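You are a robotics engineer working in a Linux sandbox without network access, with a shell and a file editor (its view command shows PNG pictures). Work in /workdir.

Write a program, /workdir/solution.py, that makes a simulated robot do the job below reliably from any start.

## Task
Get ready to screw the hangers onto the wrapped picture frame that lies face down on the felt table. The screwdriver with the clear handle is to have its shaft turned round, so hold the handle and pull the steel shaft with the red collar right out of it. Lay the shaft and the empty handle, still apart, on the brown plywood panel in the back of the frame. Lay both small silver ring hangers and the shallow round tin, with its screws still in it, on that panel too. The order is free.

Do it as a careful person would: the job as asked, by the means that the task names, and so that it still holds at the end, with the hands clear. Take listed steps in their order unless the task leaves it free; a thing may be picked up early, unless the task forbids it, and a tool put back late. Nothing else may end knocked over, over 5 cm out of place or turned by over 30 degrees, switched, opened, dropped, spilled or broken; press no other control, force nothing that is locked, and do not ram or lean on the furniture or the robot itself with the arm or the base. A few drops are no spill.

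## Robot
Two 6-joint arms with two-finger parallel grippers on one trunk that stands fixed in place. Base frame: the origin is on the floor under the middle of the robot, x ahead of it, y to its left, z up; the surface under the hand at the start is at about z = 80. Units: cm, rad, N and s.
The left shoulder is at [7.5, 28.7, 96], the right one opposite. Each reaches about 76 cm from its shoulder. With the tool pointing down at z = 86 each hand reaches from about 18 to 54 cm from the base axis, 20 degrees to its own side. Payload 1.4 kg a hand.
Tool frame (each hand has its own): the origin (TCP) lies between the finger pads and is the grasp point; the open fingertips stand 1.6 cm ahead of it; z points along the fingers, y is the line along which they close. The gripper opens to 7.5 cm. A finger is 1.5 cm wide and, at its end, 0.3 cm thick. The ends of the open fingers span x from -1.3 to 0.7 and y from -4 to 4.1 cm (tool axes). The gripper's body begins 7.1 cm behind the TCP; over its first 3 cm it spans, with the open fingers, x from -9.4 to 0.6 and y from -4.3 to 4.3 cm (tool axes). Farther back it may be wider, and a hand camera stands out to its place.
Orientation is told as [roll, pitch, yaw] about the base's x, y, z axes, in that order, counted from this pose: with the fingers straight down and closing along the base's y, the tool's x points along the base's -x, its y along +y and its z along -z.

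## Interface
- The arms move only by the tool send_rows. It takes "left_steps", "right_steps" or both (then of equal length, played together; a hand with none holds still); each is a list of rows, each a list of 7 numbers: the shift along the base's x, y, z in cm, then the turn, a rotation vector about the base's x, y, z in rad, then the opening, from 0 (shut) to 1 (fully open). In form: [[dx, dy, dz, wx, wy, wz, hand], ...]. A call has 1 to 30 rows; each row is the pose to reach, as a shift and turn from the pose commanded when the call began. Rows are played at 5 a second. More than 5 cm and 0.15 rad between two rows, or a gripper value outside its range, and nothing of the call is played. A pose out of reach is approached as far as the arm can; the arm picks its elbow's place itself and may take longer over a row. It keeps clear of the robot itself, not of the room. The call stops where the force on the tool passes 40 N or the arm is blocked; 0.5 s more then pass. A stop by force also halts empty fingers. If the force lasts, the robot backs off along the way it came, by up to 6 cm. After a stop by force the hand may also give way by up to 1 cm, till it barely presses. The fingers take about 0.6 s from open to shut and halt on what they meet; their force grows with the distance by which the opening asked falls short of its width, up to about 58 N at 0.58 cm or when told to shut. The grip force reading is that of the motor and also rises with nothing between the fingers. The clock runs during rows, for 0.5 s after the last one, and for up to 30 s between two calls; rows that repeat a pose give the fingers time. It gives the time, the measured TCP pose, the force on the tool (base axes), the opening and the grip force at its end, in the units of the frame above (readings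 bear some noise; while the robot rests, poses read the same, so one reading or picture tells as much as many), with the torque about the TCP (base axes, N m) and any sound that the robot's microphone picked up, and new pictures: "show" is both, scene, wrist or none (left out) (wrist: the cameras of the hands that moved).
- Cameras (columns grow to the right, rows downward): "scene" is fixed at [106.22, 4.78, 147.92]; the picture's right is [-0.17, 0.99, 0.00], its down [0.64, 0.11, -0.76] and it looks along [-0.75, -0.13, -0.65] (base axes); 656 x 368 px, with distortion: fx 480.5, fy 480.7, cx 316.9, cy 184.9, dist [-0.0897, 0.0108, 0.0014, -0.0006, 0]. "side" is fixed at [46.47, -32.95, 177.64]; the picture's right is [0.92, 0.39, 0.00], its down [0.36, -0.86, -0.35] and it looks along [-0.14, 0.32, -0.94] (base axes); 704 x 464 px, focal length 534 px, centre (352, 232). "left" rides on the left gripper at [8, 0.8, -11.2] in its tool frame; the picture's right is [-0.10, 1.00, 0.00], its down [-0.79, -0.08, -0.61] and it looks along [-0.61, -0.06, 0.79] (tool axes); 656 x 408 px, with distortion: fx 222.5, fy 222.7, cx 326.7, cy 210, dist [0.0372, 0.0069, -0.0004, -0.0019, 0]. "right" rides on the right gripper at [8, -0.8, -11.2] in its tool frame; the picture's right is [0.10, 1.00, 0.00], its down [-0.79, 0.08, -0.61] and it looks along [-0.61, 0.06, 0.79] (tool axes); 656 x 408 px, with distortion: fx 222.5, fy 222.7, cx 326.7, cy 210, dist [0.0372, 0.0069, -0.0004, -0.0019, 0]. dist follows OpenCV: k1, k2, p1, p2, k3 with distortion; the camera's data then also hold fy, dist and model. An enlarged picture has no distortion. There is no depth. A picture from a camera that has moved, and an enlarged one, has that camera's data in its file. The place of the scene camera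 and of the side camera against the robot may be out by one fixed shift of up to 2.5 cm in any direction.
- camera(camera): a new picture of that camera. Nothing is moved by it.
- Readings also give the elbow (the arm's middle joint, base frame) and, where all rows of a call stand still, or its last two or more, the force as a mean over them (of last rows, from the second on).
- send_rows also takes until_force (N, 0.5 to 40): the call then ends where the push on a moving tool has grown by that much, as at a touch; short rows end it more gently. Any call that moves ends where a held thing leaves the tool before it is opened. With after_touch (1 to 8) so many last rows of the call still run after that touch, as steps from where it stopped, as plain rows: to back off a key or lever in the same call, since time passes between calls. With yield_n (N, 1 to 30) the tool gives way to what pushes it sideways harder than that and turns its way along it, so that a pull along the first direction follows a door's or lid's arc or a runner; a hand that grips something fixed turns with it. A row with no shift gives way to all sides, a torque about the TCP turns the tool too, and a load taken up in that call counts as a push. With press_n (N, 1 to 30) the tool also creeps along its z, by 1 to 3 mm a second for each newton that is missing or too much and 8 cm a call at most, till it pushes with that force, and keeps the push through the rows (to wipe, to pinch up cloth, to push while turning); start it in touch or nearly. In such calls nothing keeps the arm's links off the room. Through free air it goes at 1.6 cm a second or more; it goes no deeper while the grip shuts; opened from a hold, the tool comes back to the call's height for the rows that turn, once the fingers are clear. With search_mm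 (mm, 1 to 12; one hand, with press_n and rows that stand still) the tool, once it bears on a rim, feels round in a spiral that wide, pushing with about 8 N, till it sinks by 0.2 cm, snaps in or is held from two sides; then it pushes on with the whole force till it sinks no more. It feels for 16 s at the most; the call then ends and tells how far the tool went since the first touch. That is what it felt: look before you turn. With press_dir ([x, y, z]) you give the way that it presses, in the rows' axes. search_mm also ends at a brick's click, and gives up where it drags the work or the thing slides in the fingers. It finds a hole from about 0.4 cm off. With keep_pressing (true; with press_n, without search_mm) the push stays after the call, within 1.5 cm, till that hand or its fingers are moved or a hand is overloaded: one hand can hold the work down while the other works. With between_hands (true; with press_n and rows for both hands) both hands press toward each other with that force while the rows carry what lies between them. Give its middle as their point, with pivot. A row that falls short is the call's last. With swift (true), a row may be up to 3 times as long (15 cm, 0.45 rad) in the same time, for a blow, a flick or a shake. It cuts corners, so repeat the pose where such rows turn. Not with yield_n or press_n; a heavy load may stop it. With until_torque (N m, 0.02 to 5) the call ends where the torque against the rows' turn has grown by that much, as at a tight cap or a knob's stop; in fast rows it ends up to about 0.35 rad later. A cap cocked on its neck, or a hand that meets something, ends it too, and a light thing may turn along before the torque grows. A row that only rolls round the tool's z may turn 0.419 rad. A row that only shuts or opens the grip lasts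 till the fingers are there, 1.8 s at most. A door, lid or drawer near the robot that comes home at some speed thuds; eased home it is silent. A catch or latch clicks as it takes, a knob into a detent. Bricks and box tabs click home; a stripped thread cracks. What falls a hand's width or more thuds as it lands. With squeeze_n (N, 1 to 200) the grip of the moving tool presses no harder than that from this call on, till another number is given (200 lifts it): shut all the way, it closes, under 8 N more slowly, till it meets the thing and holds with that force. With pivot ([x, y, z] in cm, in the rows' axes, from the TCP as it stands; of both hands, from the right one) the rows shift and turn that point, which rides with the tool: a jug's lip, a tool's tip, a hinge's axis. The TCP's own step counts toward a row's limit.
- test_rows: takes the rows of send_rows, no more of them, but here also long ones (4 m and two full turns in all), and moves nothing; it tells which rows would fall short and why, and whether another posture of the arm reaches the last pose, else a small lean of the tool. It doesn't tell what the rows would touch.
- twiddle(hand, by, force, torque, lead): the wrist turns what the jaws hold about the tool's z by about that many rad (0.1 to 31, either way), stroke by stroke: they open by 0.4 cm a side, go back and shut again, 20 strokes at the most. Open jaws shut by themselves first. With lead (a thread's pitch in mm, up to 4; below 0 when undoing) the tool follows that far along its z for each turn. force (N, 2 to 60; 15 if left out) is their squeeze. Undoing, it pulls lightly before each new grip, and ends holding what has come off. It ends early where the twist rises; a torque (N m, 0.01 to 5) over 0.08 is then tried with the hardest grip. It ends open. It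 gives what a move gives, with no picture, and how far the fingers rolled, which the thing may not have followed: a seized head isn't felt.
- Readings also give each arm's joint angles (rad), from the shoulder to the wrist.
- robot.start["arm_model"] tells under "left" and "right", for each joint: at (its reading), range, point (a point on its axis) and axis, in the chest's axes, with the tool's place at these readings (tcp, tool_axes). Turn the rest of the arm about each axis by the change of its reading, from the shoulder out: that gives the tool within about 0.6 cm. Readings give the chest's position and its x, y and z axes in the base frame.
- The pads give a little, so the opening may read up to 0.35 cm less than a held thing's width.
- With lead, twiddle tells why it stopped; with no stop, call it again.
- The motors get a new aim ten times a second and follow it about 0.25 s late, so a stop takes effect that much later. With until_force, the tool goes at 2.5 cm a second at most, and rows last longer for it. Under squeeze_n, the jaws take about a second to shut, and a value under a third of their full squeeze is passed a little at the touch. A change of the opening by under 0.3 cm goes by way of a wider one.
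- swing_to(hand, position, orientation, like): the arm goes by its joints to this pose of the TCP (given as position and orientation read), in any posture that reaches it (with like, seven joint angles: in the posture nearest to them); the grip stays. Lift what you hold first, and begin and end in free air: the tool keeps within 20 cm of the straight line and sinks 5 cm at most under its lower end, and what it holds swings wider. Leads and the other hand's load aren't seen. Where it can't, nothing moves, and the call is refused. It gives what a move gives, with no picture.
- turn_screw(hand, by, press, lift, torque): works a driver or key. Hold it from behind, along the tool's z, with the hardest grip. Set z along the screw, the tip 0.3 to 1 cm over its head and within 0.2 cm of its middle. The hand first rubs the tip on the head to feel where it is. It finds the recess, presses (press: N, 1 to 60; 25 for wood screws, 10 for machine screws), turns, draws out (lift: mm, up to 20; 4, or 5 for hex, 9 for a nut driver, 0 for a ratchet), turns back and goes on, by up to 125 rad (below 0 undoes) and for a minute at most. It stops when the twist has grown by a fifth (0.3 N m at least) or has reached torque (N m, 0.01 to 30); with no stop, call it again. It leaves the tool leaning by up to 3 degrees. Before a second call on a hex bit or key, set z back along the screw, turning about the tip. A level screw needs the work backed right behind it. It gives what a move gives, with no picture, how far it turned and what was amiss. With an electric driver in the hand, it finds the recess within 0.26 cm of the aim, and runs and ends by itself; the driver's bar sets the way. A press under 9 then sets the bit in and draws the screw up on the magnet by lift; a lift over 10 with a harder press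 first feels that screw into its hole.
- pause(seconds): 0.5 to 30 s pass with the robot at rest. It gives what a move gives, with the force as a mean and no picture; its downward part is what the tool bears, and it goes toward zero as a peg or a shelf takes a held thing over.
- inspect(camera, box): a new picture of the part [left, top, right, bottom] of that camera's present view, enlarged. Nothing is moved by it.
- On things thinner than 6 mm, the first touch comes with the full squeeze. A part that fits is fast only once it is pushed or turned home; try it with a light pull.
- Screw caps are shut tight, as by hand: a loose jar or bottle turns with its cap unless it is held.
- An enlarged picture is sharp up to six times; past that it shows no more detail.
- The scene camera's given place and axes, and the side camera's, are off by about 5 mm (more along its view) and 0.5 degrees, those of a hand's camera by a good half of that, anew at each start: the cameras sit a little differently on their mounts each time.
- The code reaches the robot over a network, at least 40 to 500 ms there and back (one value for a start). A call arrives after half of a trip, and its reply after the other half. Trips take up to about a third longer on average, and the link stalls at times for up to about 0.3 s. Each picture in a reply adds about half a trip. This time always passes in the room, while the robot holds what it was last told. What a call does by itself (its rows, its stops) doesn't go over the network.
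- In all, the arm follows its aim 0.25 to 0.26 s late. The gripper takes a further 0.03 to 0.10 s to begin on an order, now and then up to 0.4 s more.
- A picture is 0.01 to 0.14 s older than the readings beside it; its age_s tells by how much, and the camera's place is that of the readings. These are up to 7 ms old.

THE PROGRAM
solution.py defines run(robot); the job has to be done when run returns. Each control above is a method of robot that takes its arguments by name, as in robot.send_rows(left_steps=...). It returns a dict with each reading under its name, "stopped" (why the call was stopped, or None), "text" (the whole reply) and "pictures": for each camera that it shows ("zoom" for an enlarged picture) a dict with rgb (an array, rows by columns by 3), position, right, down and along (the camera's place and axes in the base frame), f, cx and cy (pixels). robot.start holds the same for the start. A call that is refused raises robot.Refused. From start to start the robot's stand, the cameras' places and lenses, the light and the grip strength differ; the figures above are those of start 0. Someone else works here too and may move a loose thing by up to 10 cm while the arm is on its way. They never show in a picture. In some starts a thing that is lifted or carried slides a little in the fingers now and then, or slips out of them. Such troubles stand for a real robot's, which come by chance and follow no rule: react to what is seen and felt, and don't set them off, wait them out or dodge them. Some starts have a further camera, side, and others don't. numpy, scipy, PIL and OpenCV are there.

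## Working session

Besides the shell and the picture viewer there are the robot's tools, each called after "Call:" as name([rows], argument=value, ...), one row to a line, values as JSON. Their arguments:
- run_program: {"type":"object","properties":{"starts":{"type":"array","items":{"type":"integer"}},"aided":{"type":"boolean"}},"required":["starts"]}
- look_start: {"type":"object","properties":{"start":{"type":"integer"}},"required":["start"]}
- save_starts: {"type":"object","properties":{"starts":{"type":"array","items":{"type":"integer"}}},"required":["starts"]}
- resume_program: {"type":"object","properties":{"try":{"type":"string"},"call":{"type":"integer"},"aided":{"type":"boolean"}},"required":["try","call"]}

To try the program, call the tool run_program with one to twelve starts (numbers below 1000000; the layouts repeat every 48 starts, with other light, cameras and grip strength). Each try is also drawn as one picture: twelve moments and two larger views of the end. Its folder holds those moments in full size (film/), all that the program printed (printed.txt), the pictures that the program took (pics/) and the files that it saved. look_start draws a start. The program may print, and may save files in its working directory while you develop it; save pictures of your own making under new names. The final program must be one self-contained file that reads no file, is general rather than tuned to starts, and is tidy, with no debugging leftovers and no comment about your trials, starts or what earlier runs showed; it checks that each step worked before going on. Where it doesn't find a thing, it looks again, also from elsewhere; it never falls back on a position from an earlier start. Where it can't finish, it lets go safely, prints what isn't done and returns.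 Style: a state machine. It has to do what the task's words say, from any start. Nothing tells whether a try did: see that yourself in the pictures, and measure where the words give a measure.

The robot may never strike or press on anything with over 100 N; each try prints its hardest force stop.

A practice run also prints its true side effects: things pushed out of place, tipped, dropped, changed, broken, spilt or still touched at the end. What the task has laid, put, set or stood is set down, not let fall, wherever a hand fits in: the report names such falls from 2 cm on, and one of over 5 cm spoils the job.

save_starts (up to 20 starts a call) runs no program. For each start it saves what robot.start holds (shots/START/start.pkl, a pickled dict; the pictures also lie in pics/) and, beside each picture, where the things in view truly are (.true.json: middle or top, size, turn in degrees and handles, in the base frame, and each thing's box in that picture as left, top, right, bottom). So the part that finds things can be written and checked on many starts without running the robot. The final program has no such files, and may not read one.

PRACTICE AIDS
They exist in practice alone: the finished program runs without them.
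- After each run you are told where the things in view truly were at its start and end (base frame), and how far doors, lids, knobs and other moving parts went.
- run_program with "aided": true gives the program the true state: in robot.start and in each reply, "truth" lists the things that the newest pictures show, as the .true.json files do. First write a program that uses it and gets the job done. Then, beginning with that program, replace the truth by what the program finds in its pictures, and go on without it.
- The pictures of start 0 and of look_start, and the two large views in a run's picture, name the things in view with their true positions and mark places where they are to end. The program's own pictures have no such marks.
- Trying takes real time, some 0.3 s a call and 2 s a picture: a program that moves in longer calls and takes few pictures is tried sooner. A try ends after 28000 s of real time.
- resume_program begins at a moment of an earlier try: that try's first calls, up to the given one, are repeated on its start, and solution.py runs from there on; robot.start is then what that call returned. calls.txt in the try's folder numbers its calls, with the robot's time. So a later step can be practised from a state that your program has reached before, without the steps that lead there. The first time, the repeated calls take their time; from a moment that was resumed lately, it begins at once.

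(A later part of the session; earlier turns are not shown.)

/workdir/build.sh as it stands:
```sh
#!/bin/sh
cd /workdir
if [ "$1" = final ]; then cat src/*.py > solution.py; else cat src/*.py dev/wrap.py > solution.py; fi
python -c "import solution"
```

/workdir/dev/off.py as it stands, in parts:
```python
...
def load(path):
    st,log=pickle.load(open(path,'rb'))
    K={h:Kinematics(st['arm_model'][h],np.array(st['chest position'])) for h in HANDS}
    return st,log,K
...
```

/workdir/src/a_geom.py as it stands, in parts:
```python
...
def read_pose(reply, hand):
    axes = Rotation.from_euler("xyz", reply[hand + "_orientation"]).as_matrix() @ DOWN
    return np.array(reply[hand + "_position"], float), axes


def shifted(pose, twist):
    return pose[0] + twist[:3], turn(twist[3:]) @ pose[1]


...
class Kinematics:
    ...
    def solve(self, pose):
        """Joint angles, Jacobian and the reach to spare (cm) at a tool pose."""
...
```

```bash
cd /workdir && cat src/d_arm.py src/e_scene.py
```

```text
# ---------------------------------------------------------------- the arms

FULL_OPENING = 7.5
FRICTION = np.array([3, 9, 7, 6, 7, 6]) * 1e-3    # rad by which each joint trails its command


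class Arm:
    """One arm. Its poses are those of the point TIP, in the frame of the felt's map."""

    def __init__(self, robot, hand, kinematics, calibration):
        self.robot, self.hand, self.kinematics, self.calibration = robot, hand, kinematics, calibration
        self.tip = TIP
        self.bias = np.zeros(6)
        self.lag = np.zeros(6)
        self.opening = FULL_OPENING
        self.load = None
        self.note(robot.start)

    def note(self, reply):
        self.reading, self.width = read_pose(reply, self.hand), reply[self.hand + "_grip_width"]

    def pose(self):
        p, axes = shifted(self.reading, self.calibration.error(self.hand, self.reading) + self.bias)
        return p + axes @ self.tip, axes

    def reading_for(self, pose):
        tool = reading = pose[0] - pose[1] @ self.tip, pose[1]
        for _ in range(3):
            reading = shifted(tool, -self.calibration.error(self.hand, reading) - self.bias)
        return reading

    def reaches(self, pose, spare=1.0):
        return self.kinematics.reaches(self.reading_for(pose), spare)

    def send(self, rows, **options):
        reply = self.robot.send_rows(**{self.hand + "_steps": rows}, **options)
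        self.note(reply)
        return reply["stopped"] or ("out of reach" if "out of reach" in reply["text"] else None)

    def move(self, *waypoints, speed=3.0, **options):
        """Goes through the poses in straight lines; returns what stopped it, or None.

        Each row leads the wanted pose by the joints' friction, in the way that they turn.
        """
        path, last = [], self.reading
        for goal in map(self.reading_for, waypoints):
            way = twist_between(last, goal)
            count = int(np.ceil(max(np.linalg.norm(way[:3]) / speed,
                                    np.linalg.norm(way[3:]) / min(0.11, 0.06 * speed), 0.1)))
            path += [blend(last, goal, (k + 1) / count) for k in range(count)]
            last = goal
        while path:
            angles, jacobian, _ = self.kinematics.solve(self.reading)
            origin, lag, rows = shifted(self.reading, jacobian @ self.lag), self.lag, []
            for pose in path[:29]:
                before, (angles, jacobian, _) = angles, self.kinematics.solve(pose)
                lag = np.clip(lag + 6 * (angles - before), np.minimum(lag, -FRICTION), np.maximum(lag, FRICTION))
                rows.append([*twist_between(origin, shifted(pose, jacobian @ lag)), self.opening / FULL_OPENING])
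            path = path[29:]
            stop = self.send(np.array(rows + rows[-1:]).tolist(), **options)
            trail = angles + lag - self.kinematics.solve(self.reading)[0]
            self.lag = np.zeros(6) if stop else np.clip(trail, -1.6 * FRICTION, 1.6 * FRICTION)
            if stop:
                return stop
        return None

    def settle(self, pose, within=0.12, tries=3):
        """Closes in on a nearby pose; returns the distance that is left."""
        for _ in range(tries):
            if np.linalg.norm(self.pose()[0] - pose[0]) < within or self.move(pose, speed=1.0):
                break
        return np.linalg.norm(self.pose()[0] - pose[0])

    def grip(self, opening, squeeze=200, steps=1):
        """Sets the fingers' opening (cm), in several steps where it is to be gentle."""
        start, self.opening = max(self.width, opening) if steps == 1 else self.width, opening
        widths = [*np.linspace(start, opening, steps + 1)[1:], opening, opening]
        self.send([[0.0] * 6 + [float(np.clip(w / FULL_OPENING, 0, 1))] for w in widths], squeeze_n=squeeze)
        return self.width

    def view_of(self, picture):
        return View(picture, self.hand, self.reading, self.width)

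    def look(self, learn=True):
        """A new, placed picture from this hand; the felt in it also corrects the hand's pose."""
        view = self.view_of(self.robot.camera(camera=self.hand)["pictures"][self.hand])
        if self.calibration.locate(view, learn):
            model = shifted(self.reading, self.calibration.error(self.hand, self.reading))
            self.bias = twist_between(model, view.pose)
        else:
            self.bias = np.zeros(6)
        return view

    def measure_fingertips(self):
        """With the open fingers over wood: finds where they sit against the camera."""
        view = self.view_of(self.robot.camera(camera=self.hand)["pictures"][self.hand])
        u, v = view.project(view.pose[0] + view.pose[1] @ TIP).astype(int).tolist()
        reply = self.robot.inspect(camera=self.hand, box=[u - 85, v - 45, u + 85, v + 60])
        seen = find_fingertips(self.view_of(reply["pictures"]["zoom"]), self.width)
        if seen is not None and np.linalg.norm(seen - self.tip) < 0.7:
            self.tip = seen



# ---------------------------------------------------------------- the things and where they lie

@dataclass
class Kind:
    """What is known of one sort of thing. Lengths run along the thing's own x."""
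    shape: Shape
    sure: float             # the score from which a match counts
    size: float             # reach of the outline from the origin; 0 where a turn changes nothing
    layer: object           # the picture layer in which it stands out as a small patch, or None
    rise: float             # heights of the origin and of the top when it lies
    top: float
    discs: list             # the footprint, as (x, radius)
    pinch: tuple            # where the fingertips go: along it, back, to either side, over the ground
    turns: tuple            # yaws of the hand against the thing, with what each costs
    opening: float
    widths: tuple           # the grip's width when it is held
    squeeze: float
    spot: tuple             # where on the panel it is best laid


def rod_discs(start, end, radius):
    return [(x, radius) for x in np.linspace(start, end, int((end - start) / 1.2) + 2)]


HANDLE_DISCS = rod_discs(BUTT + 1, MOUTH - 1, 1.3)
HANGER_KIND = Kind(HANGER, sure=0.76, size=1.2, layer=SHINE, rise=0.0, top=1.45,
                   discs=[(-0.4, 0.8), (0.5, 0.7), (1.3, 0.9)], pinch=(1.55, 0.25, 0.0, 0.15),
                   turns=[(a + b, abs(b) / 10) for a in (0, 180) for b in (0, -15, 15, -30, 30)],
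                   opening=3.2, widths=(0.6, 2.2), squeeze=20, spot=(-9.5, -8.0))
TIN_KIND = Kind(TIN, sure=0.66, size=0.0, layer=None, rise=0.0, top=TIN_HEIGHT,
                discs=[(0.0, TIN_RADIUS + 0.05)], pinch=(0.0, 0.3, TIN_RADIUS - 0.05, 0.35),
                turns=[(a, 0) for a in range(0, 360, 15)],
                opening=1.8, widths=(-1.0, 0.7), squeeze=200, spot=(-10.0, 0.5))
DRIVER_KIND = Kind(DRIVER, sure=0.66, size=5.0, layer=RED, rise=1.15, top=2.35,
                   discs=HANDLE_DISCS + rod_discs(-0.3, BLADE - 0.6, 0.8), pinch=(-6.7, 0.0, 0.0, 0.1),
                   turns=[(0, 0)], opening=4.2, widths=(1.7, 2.7), squeeze=200, spot=(-4.0, -5.0))
HANDLE_KIND = Kind(HANDLE, sure=0.72, size=5.0, layer=None, rise=HANDLE_RADIUS, top=2.35,
                   discs=HANDLE_DISCS, pinch=(-6.2, 0.0, 0.0, 0.1), turns=[(0, 0), (180, 0)],
                   opening=4.2, widths=(1.7, 2.7), squeeze=200, spot=(2.0, -7.5))
SHAFT_KIND = Kind(SHAFT, sure=0.68, size=5.0, layer=RED, rise=COLLAR_RADIUS, top=1.6,
                  discs=rod_discs(INNER_BLADE + 0.6, BLADE - 0.6, 0.8), pinch=(0.0, 0.0, 0.0, 0.1),
                  turns=[(0, 0), (180, 0)], opening=3.4, widths=(0.2, 1.9), squeeze=200, spot=(4.0, 6.0))


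class Thing:
    def __init__(self, name, kind):
        self.name, self.kind = name, kind
        self.pose = None
        self.tries = 0

    def discs(self, pose):
        """Centres and radii of the footprint at a pose."""
        x, radii = np.array(self.kind.discs).T
        return pose[0] + x[:, None] * pose[1][:, 0], radii

    def middle(self):
        return self.discs(self.pose)[0].mean(axis=0)

    def gap(self, points):
        centres, radii = self.discs(self.pose)
        return np.min(spacing(points[..., None, :], centres) - radii, axis=-1)


@dataclass
class Load:
    """A held thing and its pose against the hand."""
    thing: Thing
    seat: tuple

    def level(self):
        """The hand's attitude, at yaw 0, in which the thing is level."""
        along, _, up = (DOWN @ self.seat[1]).T
        if self.thing.kind.rise:
            up = np.cross(along, [0, np.sign(along[0]), 0])
        lean, roll = np.degrees([np.arctan2(up[0], up[2]), np.arcsin(up[1])])
        return attitude(0, np.clip(lean, 0, 36), np.clip(roll, -10, 10))

    def body(self):
        centres, radii = self.thing.discs(self.seat)
        return np.c_[centres, radii, np.minimum(radii, self.thing.kind.rise)]

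    def examine(self, view, hand):
        """Fits the seat to the holding hand's picture, as the thing may have tilted or slid there."""
        kind, pose = self.thing.kind, compose(hand, self.seat)
        ahead, across, inward = hand[1].T
        pivots = [across] if kind.rise else [across, np.cross(across, UP)]
        freedoms = [np.r_[way, 0, 0, 0] for way in (ahead, inward, 0.5 * across)]
        freedoms += [np.r_[np.cross(axis, pose[0] - hand[0]), axis] / (kind.size or TIN_RADIUS) / 1.5 for axis in pivots]
        _, before = refine(kind.shape, [view], pose, freedoms, (0.08, 0.04))
        pose, score = refine(kind.shape, [view], pose, freedoms, (0.4, 0.3, 0.2, 0.2, 0.1, 0.1, 0.05))
        if score > max(before + 0.15, kind.sure - 0.1):
            self.seat = relative(hand, pose)
        return score


def gripper_body(opening):
    """The gripper as rows of (place against TIP, radius, depth below that place)."""
    fingers = [(x, side * (opening / 2 + y), 1.6 - 8.2 * t, 0.1, 0.0)
               for t in (0, 0.1, 0.2, 0.35, 0.6, 1) for x in (0.7, -0.6 - 4.4 * t)
               for y in (0, 0.35 + 3.2 * t) for side in (-1, 1)]
    rest = [(8.0, 0, -11.2, 2.0, 1.8)] + [(x, y, -7.1, 1.0, 0.0) for x in (-9, 0.6) for y in (-4.5, 0, 4.5)]
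    return np.array(fingers + rest) - np.r_[TIP, 0, 0]


LEANS = (32, 24, 12, 0)


class Scene:
    """The frame and the things around it; plans where hands and loads can go."""

    def __init__(self, panel):
        self.panel = panel
        self.things = [Thing("screwdriver", DRIVER_KIND), Thing("tin", TIN_KIND),
                       Thing("first hanger", HANGER_KIND), Thing("second hanger", HANGER_KIND)]

    def at(self, x, y, z=0.0):
        return self.panel[0] + self.panel[1] @ [x, y, z]

    def inset(self, points, half):
        """How far points lie inside a rectangle around the panel's middle."""
        return np.min(half - np.abs((points - self.panel[0]) @ self.panel[1])[..., :2], axis=-1)

    def ground(self, points, pad=0.0):
        border = np.where(self.inset(points, FRAME) > -pad, FRAME_RISE, 0.0)
        return TABLE + np.where(self.inset(points, PANEL) > pad, PANEL_RISE, border)

    def others(self, thing):
        return [other for other in self.things if other is not thing and other.pose]

    def done(self, thing):
        if thing.pose is None or thing.kind is DRIVER_KIND:
            return False
        centres, radii = thing.discs(thing.pose)
        return bool(np.all(self.inset(centres, PANEL) > radii - 0.3))

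    def laid(self, thing, pose):
        """The pose in which the thing comes to lie if it is put down from the given one."""
        floor = self.ground(thing.discs(pose)[0].mean(axis=0))
        return np.r_[pose[0][:2], floor + thing.kind.rise], turn(np.radians(bearing(pose[1][:, 0])) * UP)

    def track(self, thing, views, near=None):
        """Looks for the thing close to where it is thought to lie; tells whether it is there."""
        kind, (place, axes) = thing.kind, near or thing.pose
        seeds = place + level_grid((-1.2, -1.2), (1.21, 1.21), 0.3, 0.0).reshape(-1, 3)
        yaws = bearing(axes[:, 0]) + (np.linspace(-1, 1, 7) / kind.size * 55 if kind.size else np.zeros(1))
        matches = search(kind.shape, views, seeds, yaws, kind.size, (0.25, 0.12, 0.06, 0.03), 2)
        return self.accept(thing, matches, kind.sure - 0.17)

    def find(self, thing, views, low, high):
        """Looks for the thing all over a rectangle of the table; tells whether it was found."""
        kind = thing.kind
        grid = level_grid(low, high, 0.5 if kind.layer is None else 0.15, 0.0)
        grid[..., 2] = self.ground(grid) + kind.rise
        seeds = grid.reshape(-1, 3) if kind.layer is None else blobs(views, grid, kind.layer, int(30 / kind.size))
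        yaws = np.arange(0.0, 360.0, max(18 / kind.size, 6) if kind.size else 360)
        matches = search(kind.shape, views, seeds, yaws, kind.size, (0.25, 0.12, 0.06), 8)
        return self.accept(thing, matches, kind.sure)

    def accept(self, thing, matches, least):
        for pose, score in matches:
            centres = thing.discs(pose)[0]
            if score > least and all(np.mean(o.gap(centres) < 0) < 0.4 for o in self.others(thing)):
                thing.pose = pose
                return True
        return False

    def headroom(self, pose, body, pad, ignore=None):
        """How far a body that rides with the hand stays over all that lies under it."""
        points, pads = pose[0] + body[:, :3] @ pose[1].T, body[:, 3] + pad
        below = self.ground(points, pads)
        for other in self.others(ignore):
            top = other.pose[0][2] - other.kind.rise + other.kind.top
            below = np.where(other.gap(points) < pads, np.maximum(below, top), below)
        return np.min(points[:, 2] - body[:, 4] - below)

    def route(self, start, goal, body, clearance, bows=(0,)):
        """Poses from above the start to above the goal, bowed sideways where that keeps them lower."""
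        way = twist_between(start, goal)
        steps = np.arange(int(max(np.linalg.norm(way[:2]) / 2, np.linalg.norm(way[3:]) / 0.1)) + 2)
        sideways = np.r_[np.cross(UP, way[:3]), 0, 0, 0]
        routes = []
        for bow in bows:
            poses = [shifted(start, t * way + bow * 4 * t * (1 - t) * sideways) for t in steps / steps[-1]]
            z = np.array([pose[0][2] for pose in poses])
            least = z + [max(0, clearance - self.headroom(pose, body, 1.4)) for pose in poses]
            heights = np.max(least - 1.0 * np.abs(steps[:, None] - steps), axis=1)
            routes.append((heights.max() + 2 * abs(bow), [raised(*entry) for entry in zip(poses, heights - z)]))
        return min(routes, key=lambda entry: entry[0])[1]

    def holds(self, thing, arm):
        """The poses in which this arm can pinch the thing, the best first."""
        kind, (place, axes) = thing.kind, thing.pose
        along, back, aside, height = kind.pinch
        point, floor = place + along * axes[:, 0], place[2] - kind.rise
        natural = bearing(point - arm.kinematics.base)
        rolls = range(-35, 36, 5) if kind.rise else [0]
        ways = [(cost + abs(wrap(yaw - natural)) / 40 + abs(roll) / 8 + (LEANS[0] - lean) / 6, yaw, lean, roll, side)
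                for yaw, cost in ((bearing(axes[:, 0]) + a, cost) for a, cost in kind.turns)
                for lean in LEANS for roll in rolls for side in ((-1, 1) if aside else (0,))]
        body = gripper_body(kind.opening)
        for _, yaw, lean, roll, side in sorted(ways):
            z = height + (kind.rise + 0.2) * abs(np.sin(np.radians(roll)))
            across = side * aside + (kind.rise - z) * np.tan(np.radians(roll))
            tip = np.r_[point[:2], floor + z] - back * heading(yaw) + across * heading(yaw + 90)
            pose = tip, attitude(yaw, lean, roll)
            if arm.reaches(pose, 1.2) and arm.reaches(raised(pose, 5), 0.5) \
                    and self.headroom(pose, body, 0.25, thing) > -0.6:
                yield pose

    def berth(self, arm, load):
        """The pose in which this arm lays its load on a free part of the panel, or None."""
        thing, level = load.thing, load.level()
        centres, radii = thing.discs(compose((np.zeros(3), level), load.seat))
        height = max(0.1, thing.kind.rise - centres[:, 2].min())
        tips = self.panel[0] + level_grid(-PANEL, PANEL, 0.75, height).reshape(-1, 3) @ self.panel[1].T
        tips = tips[spacing(tips, arm.kinematics.base) < 66]
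        offsets = np.tile([0.0, -15, 15, -30, 30], len(tips))
        tips = np.repeat(tips, 5, axis=0)
        yaws = np.array([bearing(v) for v in tips - arm.kinematics.base]) + offsets
        points = tips[:, None] + centres @ turn(np.radians(yaws)[:, None] * UP).transpose(0, 2, 1)
        room = np.min(np.min([self.inset(points, PANEL)] + [o.gap(points) for o in self.others(thing)], axis=0)
                      - radii, axis=1)
        costs = spacing(points.mean(axis=1), self.at(*thing.kind.spot)) + 5 * np.maximum(0, 2 - room) + abs(offsets) / 20
        body = gripper_body(thing.kind.opening)
        for k in np.argsort(costs):
            pose = tips[k], turn(np.radians(yaws[k]) * UP) @ level
            if room[k] > 0.6 and arm.reaches(pose, 1.2) and self.headroom(pose, body, 0.6, thing) > -0.1:
                return pose
        return None
```

```bash
cd /workdir && cat src/f_job.py dev/wrap.py
```

```text
# ---------------------------------------------------------------- the job

REST = {"left": ((22, 30, 102), (0, 15)), "right": ((24, -36, 101), (0, 15))}
SURVEY = {      # places and attitudes from which the hand cameras overlook the table
    "left": [((42, 4, 92), (0, 15, -40)), ((42, -4, 93), (-75, 20, 15)), ((40, 2, 95), (-50, 15)),
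             ((40, 16, 98), (0, 5))],
    "right": [((33, -32, 97), (-15, 5)), ((44, -28, 95), (40, 10)), ((52, -18, 93), (90, 15, -15)),
              ((46, -14, 94), (0, 10)), ((38, -12, 94), (-10, 15, 35)), ((36, -12, 98), (20, 5)),
              ((37, 2, 95), (50, 15))]}
WORK_AREA = np.array([[22.0, -45.0], [76.0, 42.0]])
MOST_TRIES = 8


class Job:
    """The state machine: every state is a method that returns the next state."""

    def __init__(self, robot):
        self.robot = robot
        chest = np.array(robot.start["chest position"])
        kinematics = {hand: Kinematics(robot.start["arm_model"][hand], chest) for hand in HANDS}
        self.calibration = Calibration(kinematics)
        self.arms = self.left, self.right = [Arm(robot, hand, kinematics[hand], self.calibration) for hand in HANDS]
        self.views = [arm.view_of(robot.start["pictures"][arm.hand]) for arm in self.arms]
        self.scene = self.arm = self.thing = self.hold = None
        self.surveys = 0

    def run(self):
        state = self.survey
        while state:
            state = state()

    # ---- movements that several states use

    def travel(self, arm, goal):
        """Takes a hand to a pose over all obstacles: high if it is empty, low if it carries."""
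        arm.bias = np.zeros(6)
        body = gripper_body(arm.opening)
        if arm.load:
            body = np.vstack([body, arm.load.body()])
            route = self.scene.route(arm.pose(), goal, body, 1.1, (0, 0.08, -0.08, 0.16, -0.16))
            return arm.move(*route, goal, speed=1.5)
        return arm.move(*self.scene.route(arm.pose(), goal, body, 3.5), goal)

    def rest(self, arm):
        place, angles = REST[arm.hand]
        goal = np.array(place, float), attitude(*angles)
        if np.linalg.norm(arm.pose()[0] - goal[0]) > 3 and not arm.load:
            self.travel(arm, goal) if self.scene else arm.move(goal)

    def use(self, arm):
        """Makes this the working arm and gets the other one out of its way."""
        self.arm = arm
        self.rest(self.left if arm is self.right else self.right)

    def by_nearness(self, point):
        return sorted(self.arms, key=lambda arm: spacing(point, arm.kinematics.base))

    def overlook(self, arm, point, height=9.0, swing=0.0):
        """A picture of the surroundings of a point, from as near as the arm can get."""
        natural = bearing(point - arm.kinematics.base)
        above = np.r_[point[:2], self.scene.ground(point) + height]
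        for back in range(3, 30, 3):
            for lean in (5, 15, 25, 32):
                pose = above - back * heading(natural), attitude(natural + swing, lean)
                if arm.reaches(pose):
                    self.use(arm)
                    self.travel(arm, pose)
                    return arm.look()
        return None

    # ---- states: getting to know the table

    def survey(self):
        """Pictures from both hands; the felt in them shows where the hands really are."""
        self.surveys += 1
        if self.surveys > 3:
            return self.finish
        shift = (self.surveys - 1) * np.array([-1.5, -2.0, 1.0])
        for arm in self.arms:
            self.use(arm)
            for place, angles in SURVEY[arm.hand]:
                arm.move((place + shift, attitude(*angles)))
                self.views.append(arm.look(learn=False))
        tied = self.calibration.build(self.views)
        return self.find_panel if all(tied.count(hand) >= 3 for hand in HANDS) else self.survey

    def find_panel(self):
        seeds = level_grid((30, -10), (66, 40), 2, TABLE + PANEL_RISE).reshape(-1, 3)
        matches = search(PLYWOOD, self.views, seeds, np.arange(-40, 41, 8.0), 15, (1, 0.5, 0.25, 0.12), 2, 0.35)
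        if not matches or matches[0][1] < 0.45:
            return self.survey
        self.scene = Scene(matches[0][0])
        return self.find_things

    def find_things(self):
        """First places for all things, and the fingertips' true seats, seen against the panel."""
        views = [view for view in self.views if view.hand == "right"]
        for thing in self.scene.things:
            self.scene.find(thing, views, WORK_AREA[0], (WORK_AREA[1, 0], self.scene.at(0, -FRAME[1])[1] + 2))
        for arm in self.arms:
            arm.tip = self.calibration.fingertip(arm.hand)
        self.travel(self.right, (self.scene.at(-10, -7, 7), attitude(50, 25)))
        self.right.measure_fingertips()
        return self.choose

    def choose(self):
        """What is held is laid down first; then comes the next thing that is not on the panel."""
        for arm in self.arms:
            if arm.load:
                self.arm, self.thing = arm, arm.load.thing
                return self.carry
        for thing in self.scene.things:
            if thing.tries < MOST_TRIES and not self.scene.done(thing):
                self.thing = thing
                thing.tries += 1
                return self.approach if thing.pose else self.seek
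        return self.review

    def seek(self):
        """Looks for a missing thing: around its last place first, then over the whole table."""
        thing = self.thing
        stops = [np.array([x, y, TABLE]) for y in (-32, -18, -4, 10, 26) for x in (40, 56)]
        if thing.pose:
            last = thing.middle()
            around = [last + 7 * heading(angle) for angle in (180, 270, 0, 90)]
            stops = [last, *around] + sorted(stops, key=lambda stop: spacing(stop, last))
        thing.pose = None
        for stop in stops:
            view = self.overlook(self.by_nearness(stop)[0], stop, 11.0, 25.0 * (thing.tries % 3 - 1))
            if view and self.scene.find(thing, [view], np.maximum(stop[:2] - 14, WORK_AREA[0]),
                                        np.minimum(stop[:2] + 14, WORK_AREA[1])):
                return self.choose
        thing.tries += 2
        return self.choose

    # ---- states: moving one thing

    def plan_hold(self):
        """The best arm and pinch from which the thing can also be laid on the panel."""
        thing = self.thing
        for arm in [self.right] if thing.kind is DRIVER_KIND else self.by_nearness(thing.middle()):
            for pose in self.scene.holds(thing, arm):
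                if thing.kind is DRIVER_KIND or self.scene.berth(arm, Load(thing, relative(pose, thing.pose))):
                    self.use(arm)
                    self.hold = relative(thing.pose, pose)
                    return True
        return False

    def sight(self):
        """Checks the thing's place with the working hand; returns how far it was off, or None."""
        before = self.thing.pose[0]
        if self.scene.track(self.thing, [self.arm.look()]):
            return spacing(before, self.thing.pose[0])
        return None

    def approach(self):
        """Hovers over the thing till a picture from there agrees with the aim."""
        if not self.plan_hold():
            return self.seek
        self.arm.opening = self.thing.kind.opening
        self.travel(self.arm, raised(compose(self.thing.pose, self.hold), 4.0))
        off = self.sight()
        if off is None:
            return self.seek
        if self.scene.done(self.thing) or off > 1.0:
            return self.choose
        return self.grasp

    def grasp(self):
        arm, thing, kind = self.arm, self.thing, self.thing.kind
        goal = compose(thing.pose, self.hold)
        arm.settle(raised(goal, kind.top + 0.5), 0.25, 2)
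        stop = arm.move(goal, speed=0.7)
        if stop or self.sight() is None:
            return self.back_off
        goal = compose(thing.pose, self.hold)
        if arm.settle(goal, 0.25, 2) > 0.7:
            return self.back_off
        seat = relative(arm.pose(), thing.pose)
        if not kind.widths[0] < arm.grip(0, kind.squeeze, 3) < kind.widths[1]:
            return self.back_off
        arm.load, thing.pose = Load(thing, seat), None
        return self.lift

    def back_off(self):
        self.arm.grip(self.thing.kind.opening)
        self.arm.move(raised(self.arm.pose(), 5.0), speed=1.5)
        return self.seek

    def holding(self, arm, stop=None):
        """Whether the hand still has its load: by the robot's report, the grip's width and a picture."""
        low, high = arm.load.thing.kind.widths
        if not low < arm.width < high or (stop and "left" in stop):
            return False
        return arm.load.examine(arm.look(learn=False), arm.pose()) > 0.4 or low > 0

    def lift(self):
        arm = self.arm
        if not self.holding(arm, arm.move(raised(arm.pose(), 2.0), speed=0.7)):
            return self.lost
        return self.present if self.thing.kind is DRIVER_KIND else self.carry

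    def lost(self):
        """The load is gone: it is to be sought below where the hand is."""
        arm, thing = self.arm, self.arm.load.thing
        thing.pose = self.scene.laid(thing, compose(arm.pose(), arm.load.seat))
        self.thing, arm.load = thing, None
        return self.back_off

    def carry(self):
        arm = self.arm
        self.hold = self.scene.berth(arm, arm.load)
        if self.hold is None:
            return self.finish
        stop = self.travel(arm, raised(self.hold, 1.2))
        return self.set_down if self.holding(arm, stop) else self.lost

    def set_down(self):
        """Lowers the load till it bears on the panel, opens slowly and looks at the result."""
        arm, thing = self.arm, self.thing
        arm.settle(raised(self.hold, 1.2), 0.4, 2)
        arm.move(raised(self.hold, -0.25), speed=0.4)
        thing.pose, arm.load = self.scene.laid(thing, compose(arm.pose(), arm.load.seat)), None
        arm.grip(arm.width + 0.7, steps=3)
        arm.grip(min(arm.width + 1.0, thing.kind.opening), steps=2)
        arm.move(raised(arm.pose(), 4.5), speed=1.2)
        self.sight()
        self.rest(self.left)
        return self.choose

    # ---- states: taking the screwdriver apart

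    def present(self):
        """The right hand holds the screwdriver low over the panel, rolled to make room for the left."""
        arm = self.right
        axes = attitude(8, 0, 45) @ DOWN @ arm.load.level()
        stop = self.travel(arm, (self.scene.at(-4.3, -4.2, 3.9) - axes @ arm.load.seat[0], axes))
        return self.reach_for_shaft if self.holding(arm, stop) else self.lost

    @staticmethod
    def shaft_hold(driver, short=0.0):
        """The left hand's pose on the steel in front of the collar, or that far short of it."""
        axis = driver[1][:, 0]
        axes = turn(np.cross(heading(bearing(axis)), axis)) @ attitude(bearing(axis), 15, -45)
        inward = unit(axes[:, 2] - axis * (axes[:, 2] @ axis))
        return driver[0] + 2.6 * axis + (1.2 - short) * inward, axes

    def reach_for_shaft(self):
        """The left hand sees the collar from two sides and pinches the steel in front of it."""
        left, right = self.left, self.right
        driver = compose(right.pose(), right.load.seat)
        left.opening = FULL_OPENING
        self.travel(left, (self.scene.at(-4, 3, 11), attitude(0, 15)))
        left.measure_fingertips()
        views = [left.look(learn=False)]
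        left.opening = 3.2
        left.move(self.shaft_hold(driver, 9.0), self.shaft_hold(driver, 5.0))
        views.append(left.look(learn=False))
        axes = driver[1]
        freedoms = [np.r_[axes[:, k], 0, 0, 0] for k in range(3)] + [np.r_[0, 0, 0, axes[:, k] / 12] for k in (1, 2)]
        driver, score = refine(COLLAR, views, driver, freedoms, (0.5, 0.4, 0.3, 0.2, 0.2, 0.1, 0.1, 0.05))
        left.move(self.shaft_hold(driver, 3.0), speed=1.0)
        left.move(self.shaft_hold(driver), speed=0.8)
        left.settle(self.shaft_hold(driver), 0.3, 2)
        seat = relative(left.pose(), driver)
        if not 0.25 < left.grip(0, steps=3) < 0.9:
            return self.finish
        left.load = Load(Thing("shaft", SHAFT_KIND), seat)
        return self.pull

    def pull(self):
        """The hands part along the shaft till they are farther apart than it sticks in the handle."""
        left, right = self.left, self.right
        axis = compose(left.pose(), left.load.seat)[1][:, 0]
        start = (left.reading[0] - right.reading[0]) @ axis
        steps = np.outer([0.8, 1.6, 2.4], np.r_[axis, 0, 0, 0, 0])
        for _ in range(8):
            reply = self.robot.send_rows(left_steps=steps.tolist(), right_steps=(-0.25 * steps).tolist())
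            for arm in self.arms:
                arm.note(reply)
            if (left.reading[0] - right.reading[0]) @ axis - start > MOUTH - INNER_BLADE + 3:
                break
        right.load.thing = Thing("handle", HANDLE_KIND)
        self.scene.things[:1] = [left.load.thing, right.load.thing]
        left.look(learn=False)
        return self.choose

    # ---- states: the end

    def review(self):
        """A last look at every thing on the panel; what is not there any more is sought."""
        views = []
        for thing in filter(self.scene.done, self.scene.things):
            if not (views and self.scene.track(thing, views[-1:])):
                views.append(self.overlook(self.by_nearness(thing.middle())[0], thing.middle()))
                self.scene.track(thing, views[-1:])
        return self.finish

    def finish(self):
        for arm in self.arms:
            self.rest(arm)
        undone = [thing.name for thing in self.scene.things if not self.scene.done(thing)]
        print("Not done: " + ", ".join(undone) if undone else "Done.")
        return None


def run(robot):
    Job(robot).run()


import pickle as _pk, time as _time, traceback as _tb
class Rec:
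    """dev only: records every call"""
    def __init__(s,robot): s._r=robot; s.start=robot.start; s.Refused=robot.Refused; s.log=[]; s.tag=''; s.out=open('trace.txt','w'); s.states=[]
    def __getattr__(s,n):
        def f(**k):
            r=getattr(s._r,n)(**k); d=dict(r); d['args']=k; d['call']=n; s.log.append((s.tag,d))
            if n=='send_rows':
                for h in HANDS:
                    if h+'_steps' in k: s.say('  #%d'%len(s.log),h[0],'t',r['time'],'n',len(k[h+'_steps']),r[h+'_position'],'F',r[h+'_ft_force'],'w',r[h+'_grip_width'],r[h+'_grasp_force'],('STOP '+r['stopped']) if r['stopped'] else '',*['!!'+l for l in r['text'].split('\n') if 'reach' in l or 'sound' in l or 'heard' in l])
            else: s.say('  #%d'%len(s.log),n,k.get('camera'))
            return r
        return f
    def say(s,*a): print(*a,file=s.out,flush=True)
np.set_printoptions(precision=2,suppress=True,linewidth=170)
def run(robot):
    rb=Rec(robot); G=globals(); placed={}
    def patch(o,n,after):
        f=getattr(o,n) if not isinstance(o,dict) else o[n]
        def g(*a,**k):
            t=_time.process_time(); r=f(*a,**k); after(r,_time.process_time()-t,*a); return r
        if isinstance(o,dict): o[n]=g
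        else: setattr(o,n,g)
    ps=lambda p:'%s y%.0f'%(p[0],bearing(p[1][:,0]))
    patch(Scene,'accept',lambda r,t,s,th,m,*a: rb.say('    SEE',th.name,r,*['%.2f@%s'%(sc,ps(p)) for p,sc in m[:3]]))
    patch(Scene,'berth',lambda r,t,s,arm,l: rb.say('    berth',l.thing.name,r and (r[0],round(bearing(r[1][:,1])-90),round(np.degrees(np.arccos(-r[1][2,2])))),'%.1fs'%t))
    patch(Arm,'settle',lambda r,t,s,p,*a: rb.say('    settle',s.pose()[0]-p[0]))
    patch(Arm,'measure_fingertips',lambda r,t,s: rb.say('    tip',s.tip,s.calibration.fingertip(s.hand)))
    patch(Arm,'look',lambda r,t,s: placed.__setitem__(len(rb.log),(r.pose,s.tip,s.load and (s.load.thing.name,s.load.seat))))
    patch(G,'refine',lambda r,t,sh,v,p,fr,*a: len(fr)>3 and rb.say('    FIT %.2f'%r[1],r[0][0]-p[0],'deg',np.degrees(turn_vector(r[0][1]@p[1].T))))
    patch(Calibration,'build',lambda r,t,*a: rb.say('    tied',r.count('left'),r.count('right'),'%.1fs'%t))
    job=Job(rb); state=job.survey
    try:
        n=0
        while state:
            rb.tag=state.__name__; rb.say(rb.tag.upper(),job.thing and job.thing.name,job.arm and job.arm.hand,job.arm and job.arm.pose()[0]); rb.states.append(rb.tag)
            state=state(); n+=1
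            if rb.tag=='find_panel' and job.scene: rb.say('    panel',ps(job.scene.panel))
            if len(rb.log)>900: print('dev: too long'); break
    except Exception:
        rb.say(_tb.format_exc()); print('EXC',_tb.format_exc()[-400:])
    finally:
        odd=[s for s in rb.states if s in ('seek','lost','back_off')]
        if odd: print(*odd)
        _pk.dump((rb.start,rb.log),open('log.pkl','wb'))
        _pk.dump((placed,job.scene and job.scene.panel),open('placed.pkl','wb'))
```

View /workdir/runs/008_start25/x.png

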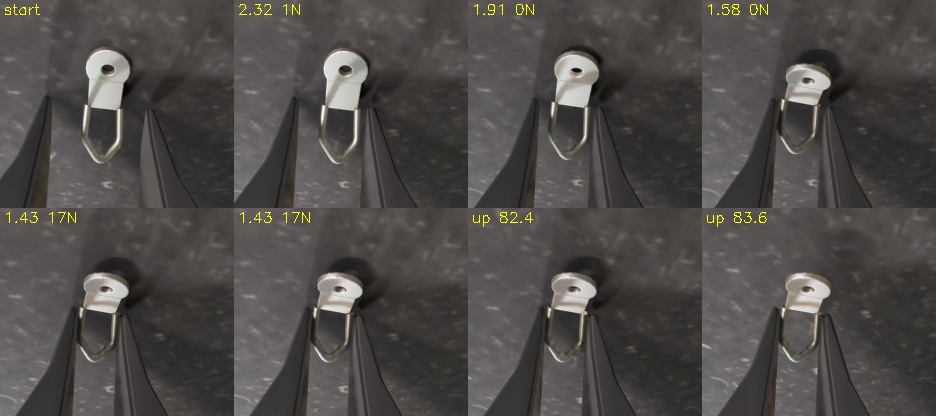

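```bash
cd /workdir && ./build.sh && cat dev/off.py dev/t15.py dev/t14.py dev/lm.py dev/tr.sh; ls runs; grep -h "reach" runs/007_*/trace.txt | grep '!!' | cut -c1-330 | head -20
```

```text
import pickle,sys,glob,time,json
for f in sorted(glob.glob('/workdir/src/*.py')): exec(compile(open(f).read(),f,'exec'))
np.set_printoptions(precision=2,suppress=True,linewidth=170)
def load(path):
    st,log=pickle.load(open(path,'rb'))
    K={h:Kinematics(st['arm_model'][h],np.array(st['chest position'])) for h in HANDS}
    return st,log,K
def mk(r,h,key=None): return View(r['pictures'][key or h],h,read_pose(r,h),r[h+'_grip_width'])
def mosaic(views,low,high,step,z,med=True):
    g=level_grid(low,high,step,z); acc=np.zeros(g.shape); W=np.zeros(g.shape[:2])+1e-12
    for v in views:
        im,ok=v.sample(v.rgb,g); w=ok/np.maximum(v.grain(g),.01)**4; acc+=im*w[...,None]; W+=w
    return (acc/W[...,None]).astype(np.uint8)
def show(im,name='a'): cv2.imwrite('/workdir/view/%s.png'%name,im[:,:,::-1] if im.ndim==3 else im)
class Run:
    def __init__(s,name):
        s.st,s.log,s.K=load('/workdir/runs/%s/log.pkl'%name); s.placed,s.panel=pickle.load(open('/workdir/runs/%s/placed.pkl'%name,'rb'))[:2]
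    def view(s,i):
        last=s.st
        for t,r in s.log[:i]:
            if 'left_position' in r: last=r
        r=s.log[i-1][1]; h=r['args']['camera']
        v=View(r['pictures'][list(r['pictures'])[-1]],h,read_pose(last,h),last[h+'_grip_width']); v.place(s.placed[i][0]); v.tip=s.placed[i][1]; v.load=s.placed[i][2]
        v.hp=(v.pose[0]+v.pose[1]@v.tip,v.pose[1]); return v
def lay(p,yaw): return np.array(p,float),turn(np.radians(yaw)*UP)
def overlay(v,shape,pose,z=4,half=60,c=None):
    T=shape.table; P=pose[0]+T[:,:3]@pose[1].T; W=T[:,3:6]@pose[1].T
    fl=np.cross(W,P-v.eye); fl*=(T[:,6]/(np.linalg.norm(fl,axis=1)+1e-9))[:,None]
    U=v.project(P+fl*T[:,7:8]); c=U.mean(0).astype(int) if c is None else np.array(c)
    im=cv2.copyMakeBorder(v.rgb,300,300,300,300,0)[300+c[1]-half:300+c[1]+half,300+c[0]-half:300+c[0]+half]
    im=cv2.resize(im,None,fx=z,fy=z,interpolation=cv2.INTER_CUBIC)
    for u in U: cv2.circle(im,tuple(int(a) for a in (u-c+half+.5)*z),1,(0,255,0),-1)
    return im
exec(open('/workdir/dev/t14.py').read().split("if __name__")[0])
ims=[]
def crop(v,p,lab,half=2.4):
    u=v.project(p); r=half/np.linalg.norm(p-v.eye)*v.lens[0,0]*1.1
    M=np.array([[2*r/200,0,u[0]-r],[0,2*r/200,u[1]-r]]); im=cv2.warpAffine(v.rgb,M,(200,200),flags=cv2.INTER_CUBIC|cv2.WARP_INVERSE_MAP)
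    cv2.putText(im,lab,(3,14),0,.45,(255,255,0)); return im
for run,tp,pan in (('007_start22',(45.4,12.4,82.5),(50,22.5)),('007_start23',(40.7,9.9,82.5),(50,17.5)),('007_start25',(41.7,10.2,82.5),(50,17.5)),('007_start24',(45.7,-7.9,80.5),(50,22.5))):
    R=Run(run); p=R.panel[0]*[1,1,0]+R.panel[1]@np.r_[tp[0]-pan[0],tp[1]-pan[1],tp[2]]
    S=states(run); after=max(k for k,s in enumerate(S) if s[0].startswith('SET_DOWN first' if run!='007_start22' else 'SET_DOWN second'))
    c=[]
    for s in S[after:]:
        for i in s[1]:
            v=R.view(i); u=v.project(p).astype(int)
            if 15<u[0]<640 and 15<u[1]<390 and v.clear[u[1],u[0]] and np.linalg.norm(p-v.eye)<28: c.append(crop(v,p,'%s #%d'%(run[-2:],i)))
    ims+=c[:3] if run!='007_start24' else c[:6]
while len(ims)%7: ims.append(ims[0]*0)
show(np.vstack([np.hstack(ims[k:k+7]) for k in range(0,len(ims),7)]))
exec(open('/workdir/dev/off.py').read())
import re
def states(run):
    out=[];cur=None
    for l in open('/workdir/runs/%s/trace.txt'%run):
        if l[0].isupper(): cur=[l.strip(),[],[]]; out.append(cur)
        elif cur:
            cur[2].append(l.strip())
            if 'camera' in l: cur[1].append(int(l.split()[0][1:]))
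    return out
if __name__=='__main__':
  for run in sys.argv[1:]:
    R=Run(run); S=states(run)
    for k,(s,pics,ls) in enumerate(S):
        if re.match('LIFT (first|second|tin)',s) and pics:
            v=R.view(pics[0]); nm,seat=v.load[:2]; kind=TIN_KIND if nm=='tin' else HANGER_KIND
            A=attitude(0,32); rel=relative((A@seat[0],A@seat[1]),(np.zeros(3),A))[0] if nm!='tin' else -(A@seat[0])
            fits=[l.split('FIT')[1] for l in ls if 'FIT' in l]
            print(run[-2:],nm[:5],'TIP in thing',rel,'tip',v.tip,'w',R.log[pics[0]-2][1]['right_grip_width'],fits[0][:5],re.sub(' +',' ',fits[-1][:5]+fits[-1].split('deg')[1]))
import sys,pickle,cv2,numpy as np,re
# lm.py ncols zoom x0,y0,x1,y1 run:STATE[ name][@k] ...  crops of pictures taken in a state
n=int(sys.argv[1]); sc=float(sys.argv[2]); x0,y0,x1,y1=map(int,sys.argv[3].split(',')); cs=[]; cache={}
for a in sys.argv[4:]:
    run,pat=a.split(':'); 
    if run not in cache: cache={run:pickle.load(open('runs/%s/log.pkl'%run,'rb'))[1]}
    log=cache[run]; idx=[]
    if re.fullmatch(r'[\d,]+',pat): idx=[int(x) for x in pat.split(',')]
    else:
        on=False
        for l in open('runs/%s/trace.txt'%run):
            if l[0].isupper(): on=bool(re.match(pat,l))
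            elif on and 'camera' in l: idx.append(int(l.split()[0][1:]))
    for i in idx:
        P=log[i-1][1]['pictures']; im=P[list(P)[-1]]['rgb'][y0:y1,x0:x1,::-1]
        im=cv2.resize(im,None,fx=sc,fy=sc,interpolation=cv2.INTER_CUBIC if sc>1 else cv2.INTER_AREA)
        cv2.putText(im,'%s #%d %s'%(run.split('start')[1],i,log[i-1][0]),(3,14),0,0.5,(0,255,255),1); cs.append(im)
while len(cs)%n: cs.append(cs[0]*0)
cv2.imwrite('view/a.png',np.vstack([np.hstack(cs[k:k+n]) for k in range(0,len(cs),n)]))
#!/bin/sh
# tr.sh run from to
sed -n "/$2/,/$3/p" runs/$1/trace.txt | grep -v 'camera' | sed 's/  */ /g' | cut -c1-${4:-150}
002_start0
003_start0
004_start1
004_start2
004_start6
004_start7
005_start1
006_start1
007_start20
007_start21
007_start22
007_start23
007_start24
007_start25
007_start26
007_start27
008_start25
  #25 r t 55.6 n 10 [40.05, 13.34, 92.33] F [-2.0, -2.8, 1.7] w 7.51 0.0  !!right hand out of reach, approached as far as the arm can: row 8 (row 8: the arm can't take that pose from this posture; short by 2.2 cm and 0.035 rad)
  #25 r t 54.5 n 10 [39.67, 11.32, 90.92] F [2.5, 2.1, 0.9] w 7.48 0.1  !!right hand out of reach, approached as far as the arm can: row 7 (row 7: the arm can't take that pose from this posture; short by 1.1 cm and 0.0 rad)
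  #122 r t 421.5 n 30 [45.65, 10.67, 87.83] F [7.8, 6.7, 0.7] w 3.12 0.0  !!right hand out of reach, approached as far as the arm can: row 2 (row 2: joint 3 at its end (1 is at the shoulder); short by 1.5 cm and 0.017 rad)
  #25 r t 58.1 n 10 [39.96, 13.41, 92.91] F [-0.4, -0.2, 2.3] w 7.49 0.0  !!right hand out of reach, approached as far as the arm can: row 8 (row 8: the arm can't take that pose from this posture; short by 2.5 cm and 0.035 rad)
```

```bash
cd /workdir && cat > dev/t16.py <<'E'
exec(open('/workdir/dev/off.py').read())
import os
for d in sorted(glob.glob('runs/007_*')):
    st,log,K=load(d+'/log.pkl'); last=st; ws=[]
    for i,(t,r) in enumerate(log):
        if r['call']=='send_rows':
            if 'out of reach' in r['text']:
                h='right' if 'right_steps' in r['args'] else 'left'
                o=read_pose(last,h)
                print(d[-2:],i+1,t,[ (round(K[h].solve(shifted(o,np.array(row[:6])))[2],1)) for row in r['args'][h+'_steps']][:12])
                print('   ',K[h].solve(shifted(o,np.array(r['args'][h+'_steps'][1][:6])))[0],r['right_joint angles'])
            last=r
print(K['right'].limits)
E
python dev/t16.py; python dev/t15.py
```

```text
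20 25 find_things [np.float64(3.6), np.float64(3.0), np.float64(2.5), np.float64(1.9), np.float64(1.3), np.float64(0.7), np.float64(0.0), np.float64(-0.7), np.float64(-0.7), np.float64(-0.7)]
    [ 0.82 -0.86  0.69  1.45 -0.   -0.03] [0.904, 1.143, 0.0, 0.295, 1.292, 1.597, 0.105]
22 25 find_things [np.float64(3.8), np.float64(3.2), np.float64(2.6), np.float64(1.9), np.float64(1.2), np.float64(0.4), np.float64(-0.4), np.float64(-1.3), np.float64(-1.3), np.float64(-1.3)]
    [ 0.83 -0.87  0.71  1.44 -0.01 -0.02] [0.894, 1.15, 0.0, 0.325, 1.347, 1.614, 0.075]
22 122 review [np.float64(-0.1), np.float64(1.8), np.float64(3.4), np.float64(5.0), np.float64(6.4), np.float64(7.7), np.float64(8.9), np.float64(10.1), np.float64(11.3), np.float64(12.4), np.float64(13.4), np.float64(14.4)]
    [ 0.79 -0.57  0.53  1.18 -0.02  0.05] [0.801, 1.155, 0.0, 0.459, 1.101, 1.592, 0.037]
24 25 find_things [np.float64(3.7), np.float64(3.2), np.float64(2.6), np.float64(2.0), np.float64(1.4), np.float64(0.6), np.float64(-0.1), np.float64(-0.9), np.float64(-0.9), np.float64(-0.9)]
    [ 0.83 -0.87  0.71  1.44  0.   -0.03] [0.918, 1.145, 0.0, 0.271, 1.306, 1.623, 0.052]
[[-2.58  3.02]
 [-3.11  0.49]
 [-0.21  2.81]
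 [-1.3   1.78]
 [-1.54  1.54]
 [-2.06  2.06]]
```

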